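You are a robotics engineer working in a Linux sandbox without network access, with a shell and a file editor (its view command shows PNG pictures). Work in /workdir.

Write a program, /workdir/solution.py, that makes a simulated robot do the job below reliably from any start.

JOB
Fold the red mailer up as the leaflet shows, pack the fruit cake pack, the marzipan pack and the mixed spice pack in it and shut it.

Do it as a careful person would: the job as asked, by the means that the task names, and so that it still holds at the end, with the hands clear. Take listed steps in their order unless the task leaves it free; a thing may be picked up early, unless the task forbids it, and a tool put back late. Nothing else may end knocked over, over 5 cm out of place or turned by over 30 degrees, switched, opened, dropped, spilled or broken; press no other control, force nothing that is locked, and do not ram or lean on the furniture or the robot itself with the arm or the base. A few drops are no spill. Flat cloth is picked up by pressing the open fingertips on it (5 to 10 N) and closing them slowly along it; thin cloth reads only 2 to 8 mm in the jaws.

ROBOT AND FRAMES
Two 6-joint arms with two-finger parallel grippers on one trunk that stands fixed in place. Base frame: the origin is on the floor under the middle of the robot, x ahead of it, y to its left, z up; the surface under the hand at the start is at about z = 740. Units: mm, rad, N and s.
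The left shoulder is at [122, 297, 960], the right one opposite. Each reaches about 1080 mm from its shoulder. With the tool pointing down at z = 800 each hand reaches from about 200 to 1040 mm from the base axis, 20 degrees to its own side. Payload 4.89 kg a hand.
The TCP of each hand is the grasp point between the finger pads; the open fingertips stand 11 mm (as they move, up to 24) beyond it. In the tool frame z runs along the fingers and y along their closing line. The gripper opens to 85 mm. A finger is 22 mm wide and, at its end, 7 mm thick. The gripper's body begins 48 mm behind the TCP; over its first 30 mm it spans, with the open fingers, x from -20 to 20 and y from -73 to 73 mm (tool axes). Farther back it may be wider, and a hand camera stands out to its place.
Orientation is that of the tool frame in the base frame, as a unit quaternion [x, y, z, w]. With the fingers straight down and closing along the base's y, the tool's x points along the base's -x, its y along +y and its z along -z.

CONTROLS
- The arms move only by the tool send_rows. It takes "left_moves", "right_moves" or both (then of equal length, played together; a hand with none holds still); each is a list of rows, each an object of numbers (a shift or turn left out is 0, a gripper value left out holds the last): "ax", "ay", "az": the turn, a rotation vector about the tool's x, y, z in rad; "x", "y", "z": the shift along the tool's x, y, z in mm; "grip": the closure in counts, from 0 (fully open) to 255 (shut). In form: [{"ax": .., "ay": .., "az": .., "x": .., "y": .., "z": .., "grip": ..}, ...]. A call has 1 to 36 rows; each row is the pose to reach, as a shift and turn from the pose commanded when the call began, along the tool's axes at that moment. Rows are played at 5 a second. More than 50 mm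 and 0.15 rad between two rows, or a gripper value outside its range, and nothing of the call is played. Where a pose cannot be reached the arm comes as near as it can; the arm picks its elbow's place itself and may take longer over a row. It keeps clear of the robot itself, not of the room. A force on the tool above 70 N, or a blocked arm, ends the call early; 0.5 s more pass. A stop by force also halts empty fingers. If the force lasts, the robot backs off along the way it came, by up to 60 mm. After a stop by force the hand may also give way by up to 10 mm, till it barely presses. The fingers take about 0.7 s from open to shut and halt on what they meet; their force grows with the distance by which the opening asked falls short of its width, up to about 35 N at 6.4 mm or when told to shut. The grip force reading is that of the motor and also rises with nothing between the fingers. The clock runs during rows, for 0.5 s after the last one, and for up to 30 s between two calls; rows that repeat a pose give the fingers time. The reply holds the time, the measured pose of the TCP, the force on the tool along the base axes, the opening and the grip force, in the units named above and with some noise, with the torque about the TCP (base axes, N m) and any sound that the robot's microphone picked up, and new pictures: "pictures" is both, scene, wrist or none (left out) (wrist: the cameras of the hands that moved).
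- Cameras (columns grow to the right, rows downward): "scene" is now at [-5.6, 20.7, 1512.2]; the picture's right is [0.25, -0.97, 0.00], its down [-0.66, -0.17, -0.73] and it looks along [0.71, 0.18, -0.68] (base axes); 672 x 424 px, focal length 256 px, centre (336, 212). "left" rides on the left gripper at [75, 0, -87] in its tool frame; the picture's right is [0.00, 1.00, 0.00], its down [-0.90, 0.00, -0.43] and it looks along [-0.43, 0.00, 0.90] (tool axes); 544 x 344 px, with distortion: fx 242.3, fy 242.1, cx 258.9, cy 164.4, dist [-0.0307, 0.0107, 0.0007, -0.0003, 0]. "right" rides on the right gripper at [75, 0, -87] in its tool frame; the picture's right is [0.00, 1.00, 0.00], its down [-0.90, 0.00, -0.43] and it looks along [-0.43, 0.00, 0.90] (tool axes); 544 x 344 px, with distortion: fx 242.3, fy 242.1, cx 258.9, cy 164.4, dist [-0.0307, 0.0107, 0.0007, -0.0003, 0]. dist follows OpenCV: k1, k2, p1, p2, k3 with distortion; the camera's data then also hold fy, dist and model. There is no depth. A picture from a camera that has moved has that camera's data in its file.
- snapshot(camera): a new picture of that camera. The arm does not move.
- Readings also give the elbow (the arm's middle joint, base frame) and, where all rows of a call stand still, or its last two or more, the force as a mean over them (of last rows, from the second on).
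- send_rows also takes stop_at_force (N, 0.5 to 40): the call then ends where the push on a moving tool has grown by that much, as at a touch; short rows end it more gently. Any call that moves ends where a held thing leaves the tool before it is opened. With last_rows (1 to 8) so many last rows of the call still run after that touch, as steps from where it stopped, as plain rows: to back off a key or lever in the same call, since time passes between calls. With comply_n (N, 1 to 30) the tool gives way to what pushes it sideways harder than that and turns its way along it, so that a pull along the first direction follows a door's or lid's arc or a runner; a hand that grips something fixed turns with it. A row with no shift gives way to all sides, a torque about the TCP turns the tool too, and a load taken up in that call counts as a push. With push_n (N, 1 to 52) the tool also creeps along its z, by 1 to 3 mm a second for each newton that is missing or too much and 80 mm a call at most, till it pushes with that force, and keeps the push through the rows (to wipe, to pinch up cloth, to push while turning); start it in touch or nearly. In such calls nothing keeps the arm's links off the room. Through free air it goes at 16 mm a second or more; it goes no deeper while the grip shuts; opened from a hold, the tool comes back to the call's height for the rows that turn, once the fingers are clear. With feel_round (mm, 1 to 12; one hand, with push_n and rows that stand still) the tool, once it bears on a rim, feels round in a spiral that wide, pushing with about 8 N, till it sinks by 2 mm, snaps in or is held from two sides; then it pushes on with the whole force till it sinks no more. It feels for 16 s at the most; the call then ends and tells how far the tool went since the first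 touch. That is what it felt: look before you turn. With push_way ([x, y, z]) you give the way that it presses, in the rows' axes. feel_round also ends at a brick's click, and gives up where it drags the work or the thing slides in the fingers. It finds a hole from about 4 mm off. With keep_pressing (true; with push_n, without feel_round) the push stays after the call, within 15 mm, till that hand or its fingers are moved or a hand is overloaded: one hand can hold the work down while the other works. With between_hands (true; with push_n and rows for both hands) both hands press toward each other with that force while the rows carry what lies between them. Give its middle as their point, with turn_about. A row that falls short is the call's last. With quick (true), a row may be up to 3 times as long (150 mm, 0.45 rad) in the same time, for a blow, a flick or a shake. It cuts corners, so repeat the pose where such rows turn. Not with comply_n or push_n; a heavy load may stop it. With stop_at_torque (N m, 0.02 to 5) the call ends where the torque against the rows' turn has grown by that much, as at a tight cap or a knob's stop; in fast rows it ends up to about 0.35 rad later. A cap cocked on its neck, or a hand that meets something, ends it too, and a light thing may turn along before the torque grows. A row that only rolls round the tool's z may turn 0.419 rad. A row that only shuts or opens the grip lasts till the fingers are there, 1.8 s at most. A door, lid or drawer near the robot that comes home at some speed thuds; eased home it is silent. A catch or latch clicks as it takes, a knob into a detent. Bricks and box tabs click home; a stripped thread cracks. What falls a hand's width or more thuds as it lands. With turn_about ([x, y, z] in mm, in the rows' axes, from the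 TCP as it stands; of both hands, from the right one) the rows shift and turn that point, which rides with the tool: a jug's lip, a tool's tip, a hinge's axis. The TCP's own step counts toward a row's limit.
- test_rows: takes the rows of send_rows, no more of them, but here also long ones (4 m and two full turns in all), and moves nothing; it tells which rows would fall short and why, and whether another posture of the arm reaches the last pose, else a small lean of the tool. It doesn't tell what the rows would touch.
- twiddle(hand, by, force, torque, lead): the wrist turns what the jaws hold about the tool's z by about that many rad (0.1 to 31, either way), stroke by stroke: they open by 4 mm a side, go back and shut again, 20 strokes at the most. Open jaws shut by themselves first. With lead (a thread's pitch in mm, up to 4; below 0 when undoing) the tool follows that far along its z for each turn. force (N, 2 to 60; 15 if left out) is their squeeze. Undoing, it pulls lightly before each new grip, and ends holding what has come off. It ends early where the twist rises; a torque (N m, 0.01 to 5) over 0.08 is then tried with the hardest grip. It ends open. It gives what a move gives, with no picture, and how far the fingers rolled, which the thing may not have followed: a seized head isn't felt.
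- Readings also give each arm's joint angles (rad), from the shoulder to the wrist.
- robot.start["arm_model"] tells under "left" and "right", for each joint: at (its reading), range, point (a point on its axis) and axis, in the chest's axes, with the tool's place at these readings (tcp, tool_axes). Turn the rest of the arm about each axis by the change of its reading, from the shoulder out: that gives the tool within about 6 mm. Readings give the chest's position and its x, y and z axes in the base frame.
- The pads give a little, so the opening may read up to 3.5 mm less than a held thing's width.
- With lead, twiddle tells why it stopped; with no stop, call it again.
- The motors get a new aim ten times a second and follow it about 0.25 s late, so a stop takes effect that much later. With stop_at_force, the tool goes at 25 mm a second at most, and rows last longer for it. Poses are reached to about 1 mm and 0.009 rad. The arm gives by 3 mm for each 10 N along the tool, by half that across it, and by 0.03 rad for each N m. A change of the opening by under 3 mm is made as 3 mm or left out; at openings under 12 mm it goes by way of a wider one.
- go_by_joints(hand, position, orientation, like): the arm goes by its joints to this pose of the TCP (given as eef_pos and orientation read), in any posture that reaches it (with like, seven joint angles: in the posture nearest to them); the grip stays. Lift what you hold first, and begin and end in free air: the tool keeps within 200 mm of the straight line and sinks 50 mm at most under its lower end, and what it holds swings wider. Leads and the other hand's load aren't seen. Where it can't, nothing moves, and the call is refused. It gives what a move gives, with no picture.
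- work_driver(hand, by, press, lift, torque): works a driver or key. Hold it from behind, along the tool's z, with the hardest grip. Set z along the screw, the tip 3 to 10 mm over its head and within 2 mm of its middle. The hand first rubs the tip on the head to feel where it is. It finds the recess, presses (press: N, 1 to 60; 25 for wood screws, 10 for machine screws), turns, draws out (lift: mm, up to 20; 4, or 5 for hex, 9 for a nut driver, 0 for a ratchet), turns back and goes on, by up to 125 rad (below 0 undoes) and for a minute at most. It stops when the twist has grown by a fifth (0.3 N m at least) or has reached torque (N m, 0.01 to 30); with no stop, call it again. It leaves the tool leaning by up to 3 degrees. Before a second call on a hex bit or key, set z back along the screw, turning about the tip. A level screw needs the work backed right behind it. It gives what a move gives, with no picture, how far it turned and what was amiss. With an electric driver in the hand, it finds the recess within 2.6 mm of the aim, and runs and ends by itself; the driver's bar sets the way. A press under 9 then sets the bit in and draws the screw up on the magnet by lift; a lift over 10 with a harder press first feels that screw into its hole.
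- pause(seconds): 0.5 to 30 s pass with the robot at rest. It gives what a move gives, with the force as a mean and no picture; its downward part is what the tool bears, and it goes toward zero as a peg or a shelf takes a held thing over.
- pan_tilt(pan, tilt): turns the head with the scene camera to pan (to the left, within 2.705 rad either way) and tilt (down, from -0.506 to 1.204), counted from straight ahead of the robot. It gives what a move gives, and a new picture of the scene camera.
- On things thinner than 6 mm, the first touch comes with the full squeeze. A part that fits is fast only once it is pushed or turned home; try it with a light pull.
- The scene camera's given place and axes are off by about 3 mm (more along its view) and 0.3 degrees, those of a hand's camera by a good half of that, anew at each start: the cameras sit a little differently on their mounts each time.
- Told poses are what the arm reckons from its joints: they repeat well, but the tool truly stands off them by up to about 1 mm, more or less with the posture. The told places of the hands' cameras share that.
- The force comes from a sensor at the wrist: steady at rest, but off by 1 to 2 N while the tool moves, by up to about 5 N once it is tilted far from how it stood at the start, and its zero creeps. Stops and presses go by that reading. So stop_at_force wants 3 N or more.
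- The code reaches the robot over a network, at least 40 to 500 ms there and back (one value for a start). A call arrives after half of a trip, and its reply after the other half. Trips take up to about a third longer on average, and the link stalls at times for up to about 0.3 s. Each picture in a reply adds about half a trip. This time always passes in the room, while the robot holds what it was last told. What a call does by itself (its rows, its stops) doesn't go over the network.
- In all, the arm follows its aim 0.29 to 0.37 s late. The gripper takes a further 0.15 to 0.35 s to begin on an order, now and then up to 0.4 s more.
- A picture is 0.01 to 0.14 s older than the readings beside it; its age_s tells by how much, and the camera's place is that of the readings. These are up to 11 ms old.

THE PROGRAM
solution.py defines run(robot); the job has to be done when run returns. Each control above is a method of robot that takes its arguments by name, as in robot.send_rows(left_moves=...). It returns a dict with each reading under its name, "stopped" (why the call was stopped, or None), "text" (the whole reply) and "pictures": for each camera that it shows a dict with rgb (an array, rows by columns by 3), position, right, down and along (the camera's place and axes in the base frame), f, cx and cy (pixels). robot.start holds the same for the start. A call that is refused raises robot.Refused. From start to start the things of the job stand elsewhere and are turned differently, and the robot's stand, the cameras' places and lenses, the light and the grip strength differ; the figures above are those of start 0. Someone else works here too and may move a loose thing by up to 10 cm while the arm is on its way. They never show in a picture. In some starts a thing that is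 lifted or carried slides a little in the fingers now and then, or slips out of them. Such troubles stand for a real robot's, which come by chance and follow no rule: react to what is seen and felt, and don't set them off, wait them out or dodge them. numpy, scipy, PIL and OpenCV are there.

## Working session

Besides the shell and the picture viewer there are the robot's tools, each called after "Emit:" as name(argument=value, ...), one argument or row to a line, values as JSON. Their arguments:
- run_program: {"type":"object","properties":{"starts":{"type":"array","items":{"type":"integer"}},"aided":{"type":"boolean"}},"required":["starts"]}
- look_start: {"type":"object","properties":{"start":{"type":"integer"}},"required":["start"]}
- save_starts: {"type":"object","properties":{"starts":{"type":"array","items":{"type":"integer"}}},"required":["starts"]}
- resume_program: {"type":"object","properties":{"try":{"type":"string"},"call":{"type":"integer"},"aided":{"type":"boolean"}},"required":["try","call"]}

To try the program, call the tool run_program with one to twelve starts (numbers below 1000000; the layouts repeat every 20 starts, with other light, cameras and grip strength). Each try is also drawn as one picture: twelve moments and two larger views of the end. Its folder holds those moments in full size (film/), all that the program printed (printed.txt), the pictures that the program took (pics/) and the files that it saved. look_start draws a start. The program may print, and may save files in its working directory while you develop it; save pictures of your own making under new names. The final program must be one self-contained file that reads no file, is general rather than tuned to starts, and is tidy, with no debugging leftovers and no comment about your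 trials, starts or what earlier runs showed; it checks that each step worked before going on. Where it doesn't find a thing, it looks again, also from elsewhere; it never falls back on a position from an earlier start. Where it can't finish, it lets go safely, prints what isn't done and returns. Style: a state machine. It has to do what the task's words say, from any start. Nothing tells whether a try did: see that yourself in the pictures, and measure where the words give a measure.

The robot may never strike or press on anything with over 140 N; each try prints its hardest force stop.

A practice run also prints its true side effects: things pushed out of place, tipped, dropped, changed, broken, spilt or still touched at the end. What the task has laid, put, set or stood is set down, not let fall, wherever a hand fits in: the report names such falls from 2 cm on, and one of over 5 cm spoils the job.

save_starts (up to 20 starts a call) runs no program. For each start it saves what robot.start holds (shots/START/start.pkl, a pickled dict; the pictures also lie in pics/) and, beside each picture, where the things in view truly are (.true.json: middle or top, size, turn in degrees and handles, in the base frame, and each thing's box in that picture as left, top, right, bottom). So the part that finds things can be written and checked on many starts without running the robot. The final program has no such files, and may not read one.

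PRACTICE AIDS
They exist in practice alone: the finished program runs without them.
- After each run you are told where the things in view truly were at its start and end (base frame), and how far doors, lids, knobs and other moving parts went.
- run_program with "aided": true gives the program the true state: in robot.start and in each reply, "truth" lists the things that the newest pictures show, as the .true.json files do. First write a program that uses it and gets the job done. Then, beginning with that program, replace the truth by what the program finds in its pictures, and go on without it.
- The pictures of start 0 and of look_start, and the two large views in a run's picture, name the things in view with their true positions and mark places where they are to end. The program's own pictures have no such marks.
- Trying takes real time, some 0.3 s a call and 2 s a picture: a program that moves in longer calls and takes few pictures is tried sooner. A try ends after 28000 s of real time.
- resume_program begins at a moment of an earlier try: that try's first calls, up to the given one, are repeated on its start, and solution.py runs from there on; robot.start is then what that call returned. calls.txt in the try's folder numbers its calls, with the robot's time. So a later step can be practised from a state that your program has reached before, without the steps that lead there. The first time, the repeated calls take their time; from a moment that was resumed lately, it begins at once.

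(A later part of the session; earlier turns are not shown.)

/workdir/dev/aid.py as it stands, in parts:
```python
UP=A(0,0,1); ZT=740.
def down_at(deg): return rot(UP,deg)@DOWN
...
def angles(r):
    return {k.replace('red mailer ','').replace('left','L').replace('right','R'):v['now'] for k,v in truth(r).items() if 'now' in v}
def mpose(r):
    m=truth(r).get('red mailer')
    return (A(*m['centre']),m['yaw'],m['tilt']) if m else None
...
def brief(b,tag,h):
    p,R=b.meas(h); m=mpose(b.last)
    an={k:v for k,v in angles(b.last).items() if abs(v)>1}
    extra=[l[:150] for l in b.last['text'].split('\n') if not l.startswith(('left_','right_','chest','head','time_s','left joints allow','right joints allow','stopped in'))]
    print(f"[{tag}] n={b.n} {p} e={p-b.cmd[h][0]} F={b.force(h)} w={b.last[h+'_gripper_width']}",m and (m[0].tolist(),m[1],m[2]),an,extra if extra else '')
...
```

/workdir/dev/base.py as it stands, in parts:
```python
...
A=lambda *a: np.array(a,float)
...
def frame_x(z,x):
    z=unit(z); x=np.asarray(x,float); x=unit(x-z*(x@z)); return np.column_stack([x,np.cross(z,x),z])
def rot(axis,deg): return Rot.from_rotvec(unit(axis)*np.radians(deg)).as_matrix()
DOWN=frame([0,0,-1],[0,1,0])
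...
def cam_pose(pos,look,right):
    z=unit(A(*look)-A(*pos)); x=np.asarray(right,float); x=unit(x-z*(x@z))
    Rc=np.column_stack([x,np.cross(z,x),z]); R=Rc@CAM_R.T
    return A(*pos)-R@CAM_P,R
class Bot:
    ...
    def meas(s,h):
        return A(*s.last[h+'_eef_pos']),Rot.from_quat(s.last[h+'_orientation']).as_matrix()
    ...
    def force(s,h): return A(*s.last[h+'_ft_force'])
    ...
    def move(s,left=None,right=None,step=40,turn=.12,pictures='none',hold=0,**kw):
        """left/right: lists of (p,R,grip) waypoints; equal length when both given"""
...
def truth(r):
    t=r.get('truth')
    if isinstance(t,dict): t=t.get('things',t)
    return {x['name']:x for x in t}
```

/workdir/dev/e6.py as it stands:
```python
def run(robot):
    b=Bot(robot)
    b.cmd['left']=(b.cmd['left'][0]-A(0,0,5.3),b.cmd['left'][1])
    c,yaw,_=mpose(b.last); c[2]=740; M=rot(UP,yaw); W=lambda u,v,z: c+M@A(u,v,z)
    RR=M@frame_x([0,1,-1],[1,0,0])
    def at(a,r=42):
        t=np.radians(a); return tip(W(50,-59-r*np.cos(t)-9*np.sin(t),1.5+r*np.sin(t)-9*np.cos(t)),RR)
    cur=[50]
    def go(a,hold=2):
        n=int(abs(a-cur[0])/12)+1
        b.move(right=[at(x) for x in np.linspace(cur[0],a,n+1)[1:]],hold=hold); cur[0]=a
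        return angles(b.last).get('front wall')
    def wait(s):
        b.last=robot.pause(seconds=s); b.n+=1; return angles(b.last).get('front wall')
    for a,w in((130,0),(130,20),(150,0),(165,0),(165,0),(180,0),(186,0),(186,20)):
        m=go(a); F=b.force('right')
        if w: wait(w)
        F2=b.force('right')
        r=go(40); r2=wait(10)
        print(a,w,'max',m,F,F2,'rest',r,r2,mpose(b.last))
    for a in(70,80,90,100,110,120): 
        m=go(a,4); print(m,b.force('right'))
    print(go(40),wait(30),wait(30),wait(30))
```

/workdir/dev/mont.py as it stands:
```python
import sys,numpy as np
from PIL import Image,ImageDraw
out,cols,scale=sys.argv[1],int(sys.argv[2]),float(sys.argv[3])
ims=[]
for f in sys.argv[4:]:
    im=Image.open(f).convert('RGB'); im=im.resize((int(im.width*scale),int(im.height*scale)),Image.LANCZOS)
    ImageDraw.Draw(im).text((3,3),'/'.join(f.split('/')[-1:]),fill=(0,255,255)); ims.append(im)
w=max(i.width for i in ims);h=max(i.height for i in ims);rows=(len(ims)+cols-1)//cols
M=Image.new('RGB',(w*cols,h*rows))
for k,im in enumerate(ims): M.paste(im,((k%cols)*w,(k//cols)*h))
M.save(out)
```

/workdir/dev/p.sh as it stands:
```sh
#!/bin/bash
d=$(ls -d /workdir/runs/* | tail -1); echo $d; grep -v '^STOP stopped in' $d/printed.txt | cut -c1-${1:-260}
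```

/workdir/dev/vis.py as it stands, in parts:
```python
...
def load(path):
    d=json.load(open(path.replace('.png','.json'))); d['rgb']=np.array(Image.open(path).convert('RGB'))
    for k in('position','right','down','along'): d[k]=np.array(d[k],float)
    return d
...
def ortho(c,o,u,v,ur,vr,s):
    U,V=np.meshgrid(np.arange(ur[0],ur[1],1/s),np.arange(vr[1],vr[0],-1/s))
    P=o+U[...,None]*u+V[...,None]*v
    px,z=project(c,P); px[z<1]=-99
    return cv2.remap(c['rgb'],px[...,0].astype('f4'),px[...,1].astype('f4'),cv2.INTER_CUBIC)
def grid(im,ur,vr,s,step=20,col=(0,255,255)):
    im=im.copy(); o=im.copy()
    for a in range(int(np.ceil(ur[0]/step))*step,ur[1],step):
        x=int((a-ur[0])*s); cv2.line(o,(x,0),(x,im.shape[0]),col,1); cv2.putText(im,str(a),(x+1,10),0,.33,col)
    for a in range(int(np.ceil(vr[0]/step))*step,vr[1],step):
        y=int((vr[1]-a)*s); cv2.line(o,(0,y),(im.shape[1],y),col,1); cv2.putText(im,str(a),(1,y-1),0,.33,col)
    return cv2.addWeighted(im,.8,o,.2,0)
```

```bash
cd /workdir; python3 - <<'E'
s=open('dev/e6.py').read()
s=s[:s.index('    for a,w in')]+'''    import time
    for a,w in((130,0),(130,5),(130,10),(130,20),(130,30),(130,60),(130,120),(130,240),(130,0),(130,0),(130,0),(136,0),(140,0),(144,0),(148,0)):
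        t0=time.time(); m=go(a); F=b.force('right'); e=angles(b.last).get('R front ear')
        for k in range(0,w,30): wait(min(30,w-k))
        F2=b.force('right')
        r=go(40)
        print(a,w,'max',m,'ear',e,F,F2,'rest',r,b.last['time_s'],round(time.time()-t0))
'''
open('dev/e7.py','w').write(s)
E
cat dev/base.py dev/aid.py dev/e7.py > solution.py
```

```text
(no output)
```

Emit:
resume_program(
  try="runs/009_start12",
  call=61,
  aided=true,
)

```text
start 12: the program ran to its end; ended at 748 s after 48 calls; force stops 0; side effects: gift box is still touched; picture: runs/011_start12/film.png
truly, at the start (base frame, mm): red mailer middle [774.0, 317.0, 741.0], turned -96.0 degrees; fruit cake pack middle [832.0, 610.0, 755.0], turned -155.0 degrees; red mailer inside top [778.0, 316.0, 743.0], turned -96.0 degrees; marzipan pack middle [702.0, -6.0, 749.0], turned 88.0 degrees; mixed spice pack middle [840.0, -66.0, 750.0], turned 47.0 degrees; red mailer right inner wall middle [755.0, 131.0, 741.0], turned to 0.0 degrees (shut 90.0, open 0.0); red mailer right wall top middle [758.0, 163.0, 741.0], turned to 0.0 degrees (shut 90.0, open 0.0); red mailer right front ear middle [676.0, 210.0, 741.0], turned to -0.0 degrees (shut 90.0, open 0.0); red mailer right outer wall middle [762.0, 195.0, 741.0], turned to -0.0 degrees (shut 90.0, open 0.0); red mailer left front ear middle [700.0, 441.0, 741.0], turned to -0.0 degrees (shut 90.0, open 0.0); red mailer right back ear middle [849.0, 193.0, 741.0], turned to 0.0 degrees (shut 90.0, open 0.0); red mailer front wall middle [687.0, 326.0, 741.0], turned to 0.0 degrees (shut 90.0, open 0.0)
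truly, at the end (base frame, mm): red mailer middle [686.0, 167.0, 741.0], turned -85.0 degrees; fruit cake pack middle [832.0, 610.0, 755.0], turned -155.0 degrees; red mailer inside top [690.0, 168.0, 743.0], turned -85.0 degrees; mixed spice pack middle [900.0, -260.0, 750.0], turned 0.0 degrees; red mailer front wall middle [621.0, 161.0, 769.0], turned to 76.8 degrees (shut 90.0, open 0.0); red mailer back wall middle [774.0, 176.0, 741.0], turned to 0.0 degrees (shut 90.0, open 0.0); red mailer right front ear middle [632.0, 46.0, 768.0], turned to -0.1 degrees (shut 90.0, open 0.0); red mailer left outer wall middle [675.0, 289.0, 742.0], turned to 0.1 degrees (shut 90.0, open 0.0); red mailer left back ear middle [762.0, 291.0, 742.0], turned to 0.0 degrees (shut 90.0, open 0.0); red mailer left wall top middle [672.0, 322.0, 742.0], turned to -0.1 degrees (shut 90.0, open 0.0); red mailer left front ear middle [610.0, 277.0, 768.0], turned to -0.1 degrees (shut 90.0, open 0.0); red mailer right outer wall middle [698.0, 45.0, 742.0], turned to 0.0 degrees (shut 90.0, open 0.0); red mailer lid middle [860.0, 184.0, 742.0], turned to -0.0 degrees (shut 90.0, open 0.0); red mailer left inner wall middle [669.0, 353.0, 742.0], turned to -0.1 degrees (shut 90.0, open 0.0); red mailer left lid wing middle [852.0, 287.0, 742.0], turned to 0.0 degrees (shut 90.0, open 0.0); red mailer right wall top middle [701.0, 13.0, 742.0], turned to -0.0 degrees (shut 90.0, open 0.0)
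truly, parts that move: red mailer right inner wall turns from 90 (shut) to 0 (open) degrees: 0 at the start, -0.1 to 0 on the way, -0 at the end; red mailer right wall top turns from 90 (shut) to 0 (open) degrees: 0 at the start, 0 to 0 on the way, -0 at the end; red mailer right front ear turns from 90 (shut) to 0 (open) degrees: -0 at the start, -0.1 to -0 on the way, -0.1 at the end; red mailer right outer wall turns from 90 (shut) to 0 (open) degrees: -0 at the start, -0 to 0.4 on the way, 0 at the end; red mailer left front ear turns from 90 (shut) to 0 (open) degrees: -0 at the start, -0.1 to -0 on the way, -0.1 at the end; red mailer right back ear turns from 90 (shut) to 0 (open) degrees: 0 at the start, 0 to 0.3 on the way, 0.3 at the end; red mailer front wall turns from 90 (shut) to 0 (open) degrees: 0 at the start, 0 to 134.1 on the way, 76.8 at the end; red mailer back wall turns from 90 (shut) to 0 (open) degrees: 0 at the start, 0 to 0.1 on the way, 0 at the end
130 0 max 119.9 ear 0.0 [-3.4  0.2 -0.9] [-3.4  0.2 -0.9] rest 63.0 162.7 16
130 5 max 120.3 ear 0.0 [-3.3  0.5 -1.1] [-2.7  0.6 -1. ] rest 70.4 174.5 30
130 10 max 120.2 ear 0.0 [-2.8  1.4 -0.1] [-2.5  1.2  0. ] rest 70.8 191.3 37
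130 20 max 120.0 ear 0.0 [-3.   0.9 -1.3] [-2.4  0.1 -1. ] rest 71.0 218.2 56
130 30 max 119.4 ear 0.0 [-2.6  0.2 -0.7] [-2.4 -0.3 -0.5] rest 71.0 254.9 77
130 60 max 119.6 ear 0.0 [-1.9  0.1  0.1] [-1.7  0.1  0. ] rest 71.0 322.5 146
130 120 max 119.7 ear 0.0 [-2.4  1.6 -0.2] [-1.6  0.4  0.8] rest 71.0 451.7 281
130 240 max 119.0 ear 0.0 [-2.7  1.8  0.1] [-1.7  0.6  0.2] rest 71.0 704.2 488
130 0 max 118.1 ear 0.0 [-3.   2.  -0.3] [-3.   2.  -0.3] rest 71.0 710.3 13
130 0 max 117.9 ear 0.0 [-2.5  2.1  0. ] [-2.5  2.1  0. ] rest 71.0 716.2 10
130 0 max 118.1 ear 0.0 [-1.5  2.   0.7] [-1.5  2.   0.7] rest 71.0 722.2 11
136 0 max 122.8 ear 0.0 [-2.9  2.4  0.3] [-2.9  2.4  0.3] rest 71.7 728.7 11
140 0 max 126.7 ear 0.0 [-3.3  2.  -0.3] [-3.3  2.  -0.3] rest 73.0 735.0 13
144 0 max 130.5 ear 0.0 [-2.9  1.5 -0.4] [-2.9  1.5 -0.4] rest 74.8 741.5 11
148 0 max 134.1 ear -0.1 [-3.1  2.5  0.8] [-3.1  2.5  0.8] rest 76.8 748.3 14
```

```bash
cd /workdir; python3 - <<'E'
import json,numpy as np,collections
np.set_printoptions(precision=2,suppress=True)
D=collections.defaultdict(list)
for i in range(20):
    T={}
    for c in ['scene','left','right']:
        for t in json.load(open(f'shots/{i}/pics/000_{c}.true.json'))['things']: T[t['name']]=t
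    m=T['red mailer']; y=np.radians(m['yaw']); R=np.array([[np.cos(y),np.sin(y)],[-np.sin(y),np.cos(y)]])
    for n,t in T.items():
        if 'pivot' in t and 'mailer' in n:
            sg=np.array([-1 if 'left' in n else 1,1]); k=n.replace('left ','').replace('right ','')
            for key in('pivot','centre'): D[k,key].append(sg*(R@(np.array(t[key][:2])-m['centre'][:2])))
    if 'mailer leaflet' in T: print(i,T['mailer leaflet'])
for k in sorted(D): print(k,len(D[k]),np.mean(D[k],0))
E
for g in egl osmesa; do MUJOCO_GL=$g python3 -c "
import mujoco
m=mujoco.MjModel.from_xml_string('<mujoco><worldbody><geom size=\"1\"/></worldbody></mujoco>');r=mujoco.Renderer(m,100,100);print('ok')" 2>&1 | tail -1; done; which gcc cc; python3 -c "import numba" 2>&1 | tail -1
```

```text
('red mailer back ear', 'centre') 21 [116.04  86.86]
('red mailer back ear', 'pivot') 21 [89.98 88.61]
('red mailer back wall', 'centre') 10 [-0.17 88.  ]
('red mailer back wall', 'pivot') 10 [-0.06 58.84]
('red mailer front ear', 'centre') 31 [116.07 -86.74]
('red mailer front ear', 'pivot') 31 [ 89.96 -88.71]
('red mailer front wall', 'centre') 15 [ -0.05 -87.65]
('red mailer front wall', 'pivot') 15 [ -0.2  -58.84]
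('red mailer inner wall', 'centre') 27 [186.71   0.1 ]
('red mailer inner wall', 'pivot') 27 [158.22  -0.04]
('red mailer lid', 'centre') 9 [  0.29 174.46]
('red mailer lid', 'pivot') 9 [  0.13 117.02]
('red mailer lid wing', 'centre') 15 [103.43 175.75]
('red mailer lid wing', 'pivot') 15 [ 82.  172.7]
('red mailer outer wall', 'centre') 27 [122.53   0.18]
('red mailer outer wall', 'pivot') 27 [93.39  0.05]
('red mailer tuck flap', 'centre') 8 [  0.22 257.04]
('red mailer tuck flap', 'pivot') 8 [  0.24 231.63]
('red mailer wall top', 'centre') 26 [154.88  -0.02]
('red mailer wall top', 'pivot') 26 [151.5    0.14]
AttributeError: 'NoneType' object has no attribute 'eglQueryString'
AttributeError: 'NoneType' object has no attribute 'glGetError'
ModuleNotFoundError: No module named 'numba'which: no gcc in (/usr/local/sbin:/usr/local/bin:/usr/sbin:/usr/bin:/sbin:/bin)
which: no cc in (/usr/local/sbin:/usr/local/bin:/usr/sbin:/usr/bin:/sbin:/bin)
```

```bash
cd /workdir
cat > dev/e8.py <<'E'
def run(robot):
    b=Bot(robot)
    g=A(560,0,1000)
    R=frame_x([0,0,-1],[-1,0,0])
    p,Rc=cam_pose(g+A(0,230,40),g+A(0,0,40),[-1,0,0])
    b.move(right=[(g,R,255)],left=[(p+A(0,60,60),Rc,0),(p,Rc,0)],hold=4,pictures='wrist'); print(b.meas('right'),b.last['right_orientation'])
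    for a,gr in((90,255),(90,0),(90,128),(0,128)):
        b.move(right=[(g,rot(UP,-a)@R,gr)],left=[(p,Rc,0)],hold=5,turn=.14,pictures='wrist'); print(b.meas('right')[0],b.last['right_orientation'],b.last['right_gripper_width'])
    b.move(right=[(A(450,-400,1000),DOWN,255)],left=[(A(600,300,1000),DOWN,0)])
    c,yaw,_=mpose(b.last); g=c+rot(UP,yaw)@A(0,48,0)
    b.move(left=[(A(g[0],g[1],850),down_at(100),0),(A(g[0],g[1],762),down_at(100),0)],turn=.14)
    b.move(left=[(A(g[0],g[1],740),None)],stop_at_force=5)
    p=b.cmd['left'][0]-A(0,0,4)
    b.move(left=[(p,None)],hold=1); brief(b,'press','left')
    b.move(left=[(p,down_at(10))],turn=.14); brief(b,'-90 slow','left')
    b.move(left=[(p,down_at(-80))],turn=.4); brief(b,'-90 fast','left')
    b.move(left=[(p+A(0,0,2.5),None),(p+A(0,0,2.5),down_at(10))],turn=.4); brief(b,'+90 light','left')
    b.move(left=[(p+A(0,0,-3),None),(p+A(0,0,-3),down_at(100))],turn=.4); brief(b,'+90 hard','left')
    b.move(left=[(p+A(0,0,150),None)])
    T=truth(robot.start)
    t=A(1173,331,873)
    p,R=cam_pose(t+A(-300,0,190),t+A(0,0,-45),[0,1,0])
    b.move(left=[(A(750,330,1000),DOWN),(p,R)],pictures='wrist',hold=1)
E
cat dev/base.py dev/aid.py dev/e8.py > solution.py
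```

```text
(no output)
```

Emit:
run_program(
  starts=[3],
  aided=true,
)

```text
start 3: the program ran to its end; ended at 48 s after 15 calls; force stops 0; side effects: none; picture: runs/012_start3/film.png
truly, at the start (base frame, mm): red mailer middle [741.0, 312.0, 741.0], turned -70.0 degrees; fruit cake pack middle [850.0, 771.0, 755.0], turned -26.0 degrees; red mailer inside top [745.0, 313.0, 743.0], turned -70.0 degrees; marzipan pack middle [705.0, -71.0, 749.0], turned -158.0 degrees; mixed spice pack middle [764.0, 38.0, 750.0], turned -70.0 degrees; red mailer left front ear middle [620.0, 391.0, 741.0], turned to -0.0 degrees (shut 90.0, open 0.0); red mailer right front ear middle [699.0, 173.0, 741.0], turned to -0.0 degrees (shut 90.0, open 0.0); red mailer right inner wall middle [805.0, 136.0, 741.0], turned to 0.0 degrees (shut 90.0, open 0.0); red mailer left inner wall middle [678.0, 487.0, 741.0], turned to 0.0 degrees (shut 90.0, open 0.0); red mailer right wall top middle [794.0, 166.0, 741.0], turned to 0.0 degrees (shut 90.0, open 0.0); red mailer left wall top middle [688.0, 457.0, 741.0], turned to 0.0 degrees (shut 90.0, open 0.0); red mailer right outer wall middle [783.0, 197.0, 741.0], turned to -0.0 degrees (shut 90.0, open 0.0); red mailer left outer wall middle [699.0, 427.0, 741.0], turned to -0.0 degrees (shut 90.0, open 0.0); red mailer front wall middle [659.0, 282.0, 741.0], turned to 0.0 degrees (shut 90.0, open 0.0)
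truly, at the end (base frame, mm): red mailer middle [735.0, 308.0, 741.0], turned -70.0 degrees; red mailer inside top [738.0, 309.0, 743.0], turned -70.0 degrees; marzipan pack middle [705.0, -71.0, 749.0], turned -158.0 degrees; mixed spice pack middle [764.0, 38.0, 750.0], turned -70.0 degrees; mailer leaflet middle [1173.0, 331.0, 873.0], turned -89.0 degrees; red mailer tuck flap middle [977.0, 396.0, 742.0], turned to -0.0 degrees (shut 90.0, open 0.0); red mailer right lid wing middle [935.0, 271.0, 742.0], turned to 0.2 degrees (shut 90.0, open 0.0); red mailer lid middle [899.0, 367.0, 742.0], turned to 0.0 degrees (shut 90.0, open 0.0); red mailer right back ear middle [856.0, 228.0, 742.0], turned to 0.2 degrees (shut 90.0, open 0.0); red mailer back wall middle [818.0, 338.0, 741.0], turned to -0.0 degrees (shut 90.0, open 0.0); red mailer left lid wing middle [865.0, 465.0, 742.0], turned to 0.1 degrees (shut 90.0, open 0.0); red mailer left back ear middle [777.0, 447.0, 742.0], turned to 0.1 degrees (shut 90.0, open 0.0); red mailer right outer wall middle [776.0, 193.0, 742.0], turned to 0.1 degrees (shut 90.0, open 0.0); red mailer right wall top middle [787.0, 162.0, 742.0], turned to -0.0 degrees (shut 90.0, open 0.0); red mailer right inner wall middle [798.0, 133.0, 742.0], turned to -0.0 degrees (shut 90.0, open 0.0); red mailer left outer wall middle [693.0, 423.0, 742.0], turned to 0.0 degrees (shut 90.0, open 0.0)
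truly, parts that move: red mailer left front ear turns from 90 (shut) to 0 (open) degrees: -0 at the start, -0 to -0 on the way, -0 at the end; red mailer right front ear turns from 90 (shut) to 0 (open) degrees: -0 at the start, -0 to -0 on the way, -0 at the end; red mailer right inner wall turns from 90 (shut) to 0 (open) degrees: 0 at the start, 0 to 0 on the way, -0 at the end; red mailer left inner wall turns from 90 (shut) to 0 (open) degrees: 0 at the start, 0 to 0 on the way, 0 at the end; red mailer right wall top turns from 90 (shut) to 0 (open) degrees: 0 at the start, 0 to 0 on the way, -0 at the end; red mailer left wall top turns from 90 (shut) to 0 (open) degrees: 0 at the start, 0 to 0 on the way, -0 at the end; red mailer right outer wall turns from 90 (shut) to 0 (open) degrees: -0 at the start, -0 to 0.1 on the way, 0.1 at the end; red mailer left outer wall turns from 90 (shut) to 0 (open) degrees: -0 at the start, -0 to 0.1 on the way, 0 at the end
(array([ 560. ,    0.1, 1000.1]), array([[-1.,  0.,  0.],
       [ 0.,  1.,  0.],
       [ 0.,  0., -1.]])) [0.0, 1.0, 0.0, 0.0]
[ 560.     0.  1000.1] [0.706, 0.708, 0.0, -0.001] 0.0
[ 560.     0.  1000.1] [0.706, 0.708, 0.0, -0.001] 85.1
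[ 560.     0.  1000.1] [0.706, 0.708, 0.0, -0.001] 42.6
[ 559.9   -0.1 1000.1] [0.002, 1.0, 0.0, 0.0] 42.6
STOP stopped in row 1 (left hand): the force on the tool changed by as much as was asked; the commanded pose now lies on the row's line, as far along as the tool got
[press] n=9 [786.2 329.1 754.5] e=[-0.3 -0.1  3.8] F=[-0.1  0.9  7.5] w=85.5 ([741.0, 312.0, 741.0], -70.0, 0) {} 
[-90 slow] n=10 [786.4 329.  754.4] e=[-0.1 -0.2  3.7] F=[0.5 0.  8. ] w=85.5 ([738.0, 311.0, 741.0], -71.0, 0) {} 
[-90 fast] n=11 [786.3 328.8 754. ] e=[-0.2 -0.4  3.3] F=[0.7 0.1 7.5] w=86.3 ([736.0, 313.0, 741.0], -72.0, 0) {} 
STOP stopped in row 4 (left hand): the held thing left the tool; the commanded pose is now the measured one
[+90 light] n=12 [786.3 328.9 754.8] e=[0. 0. 0.] F=[-0.1 -0.1  0.3] w=85.1 ([737.0, 312.0, 741.0], -72.0, 0) {} 
[+90 hard] n=13 [787.4 328.9 751.3] e=[ 0.9 -0.3  3.6] F=[-0.9 -1.   7.8] w=88.2 ([735.0, 308.0, 741.0], -70.0, 0) {} 
STOP stopped in row 3 (left hand): the held thing left the tool; the commanded pose is now the measured one
```

```bash
cd /workdir; ls runs/012_start3/pics/*left.png; python3 - <<'E'
import sys,glob; sys.path.insert(0,'dev')
from vis import *
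fs=sorted(glob.glob('runs/012_start3/pics/*left.png'))[1:5]
ims=[]
for f in fs:
    c=load(f); c['rgb']=(255*(c['rgb']/255.)**.5).astype('u1')
    ims.append(grid(ortho(c,np.array([560,0,1000.]),np.array([-1.,0,0]),np.array([0,0,1.]),(-95,105),(-30,190),2),(-95,105),(-30,190),2,20))
Image.fromarray(np.hstack(ims)).save('v1.png')
E
```

```text
runs/012_start3/pics/000_left.png
runs/012_start3/pics/001_left.png
runs/012_start3/pics/003_left.png
runs/012_start3/pics/004_left.png
runs/012_start3/pics/006_left.png
runs/012_start3/pics/007_left.png
runs/012_start3/pics/021_left.png
```

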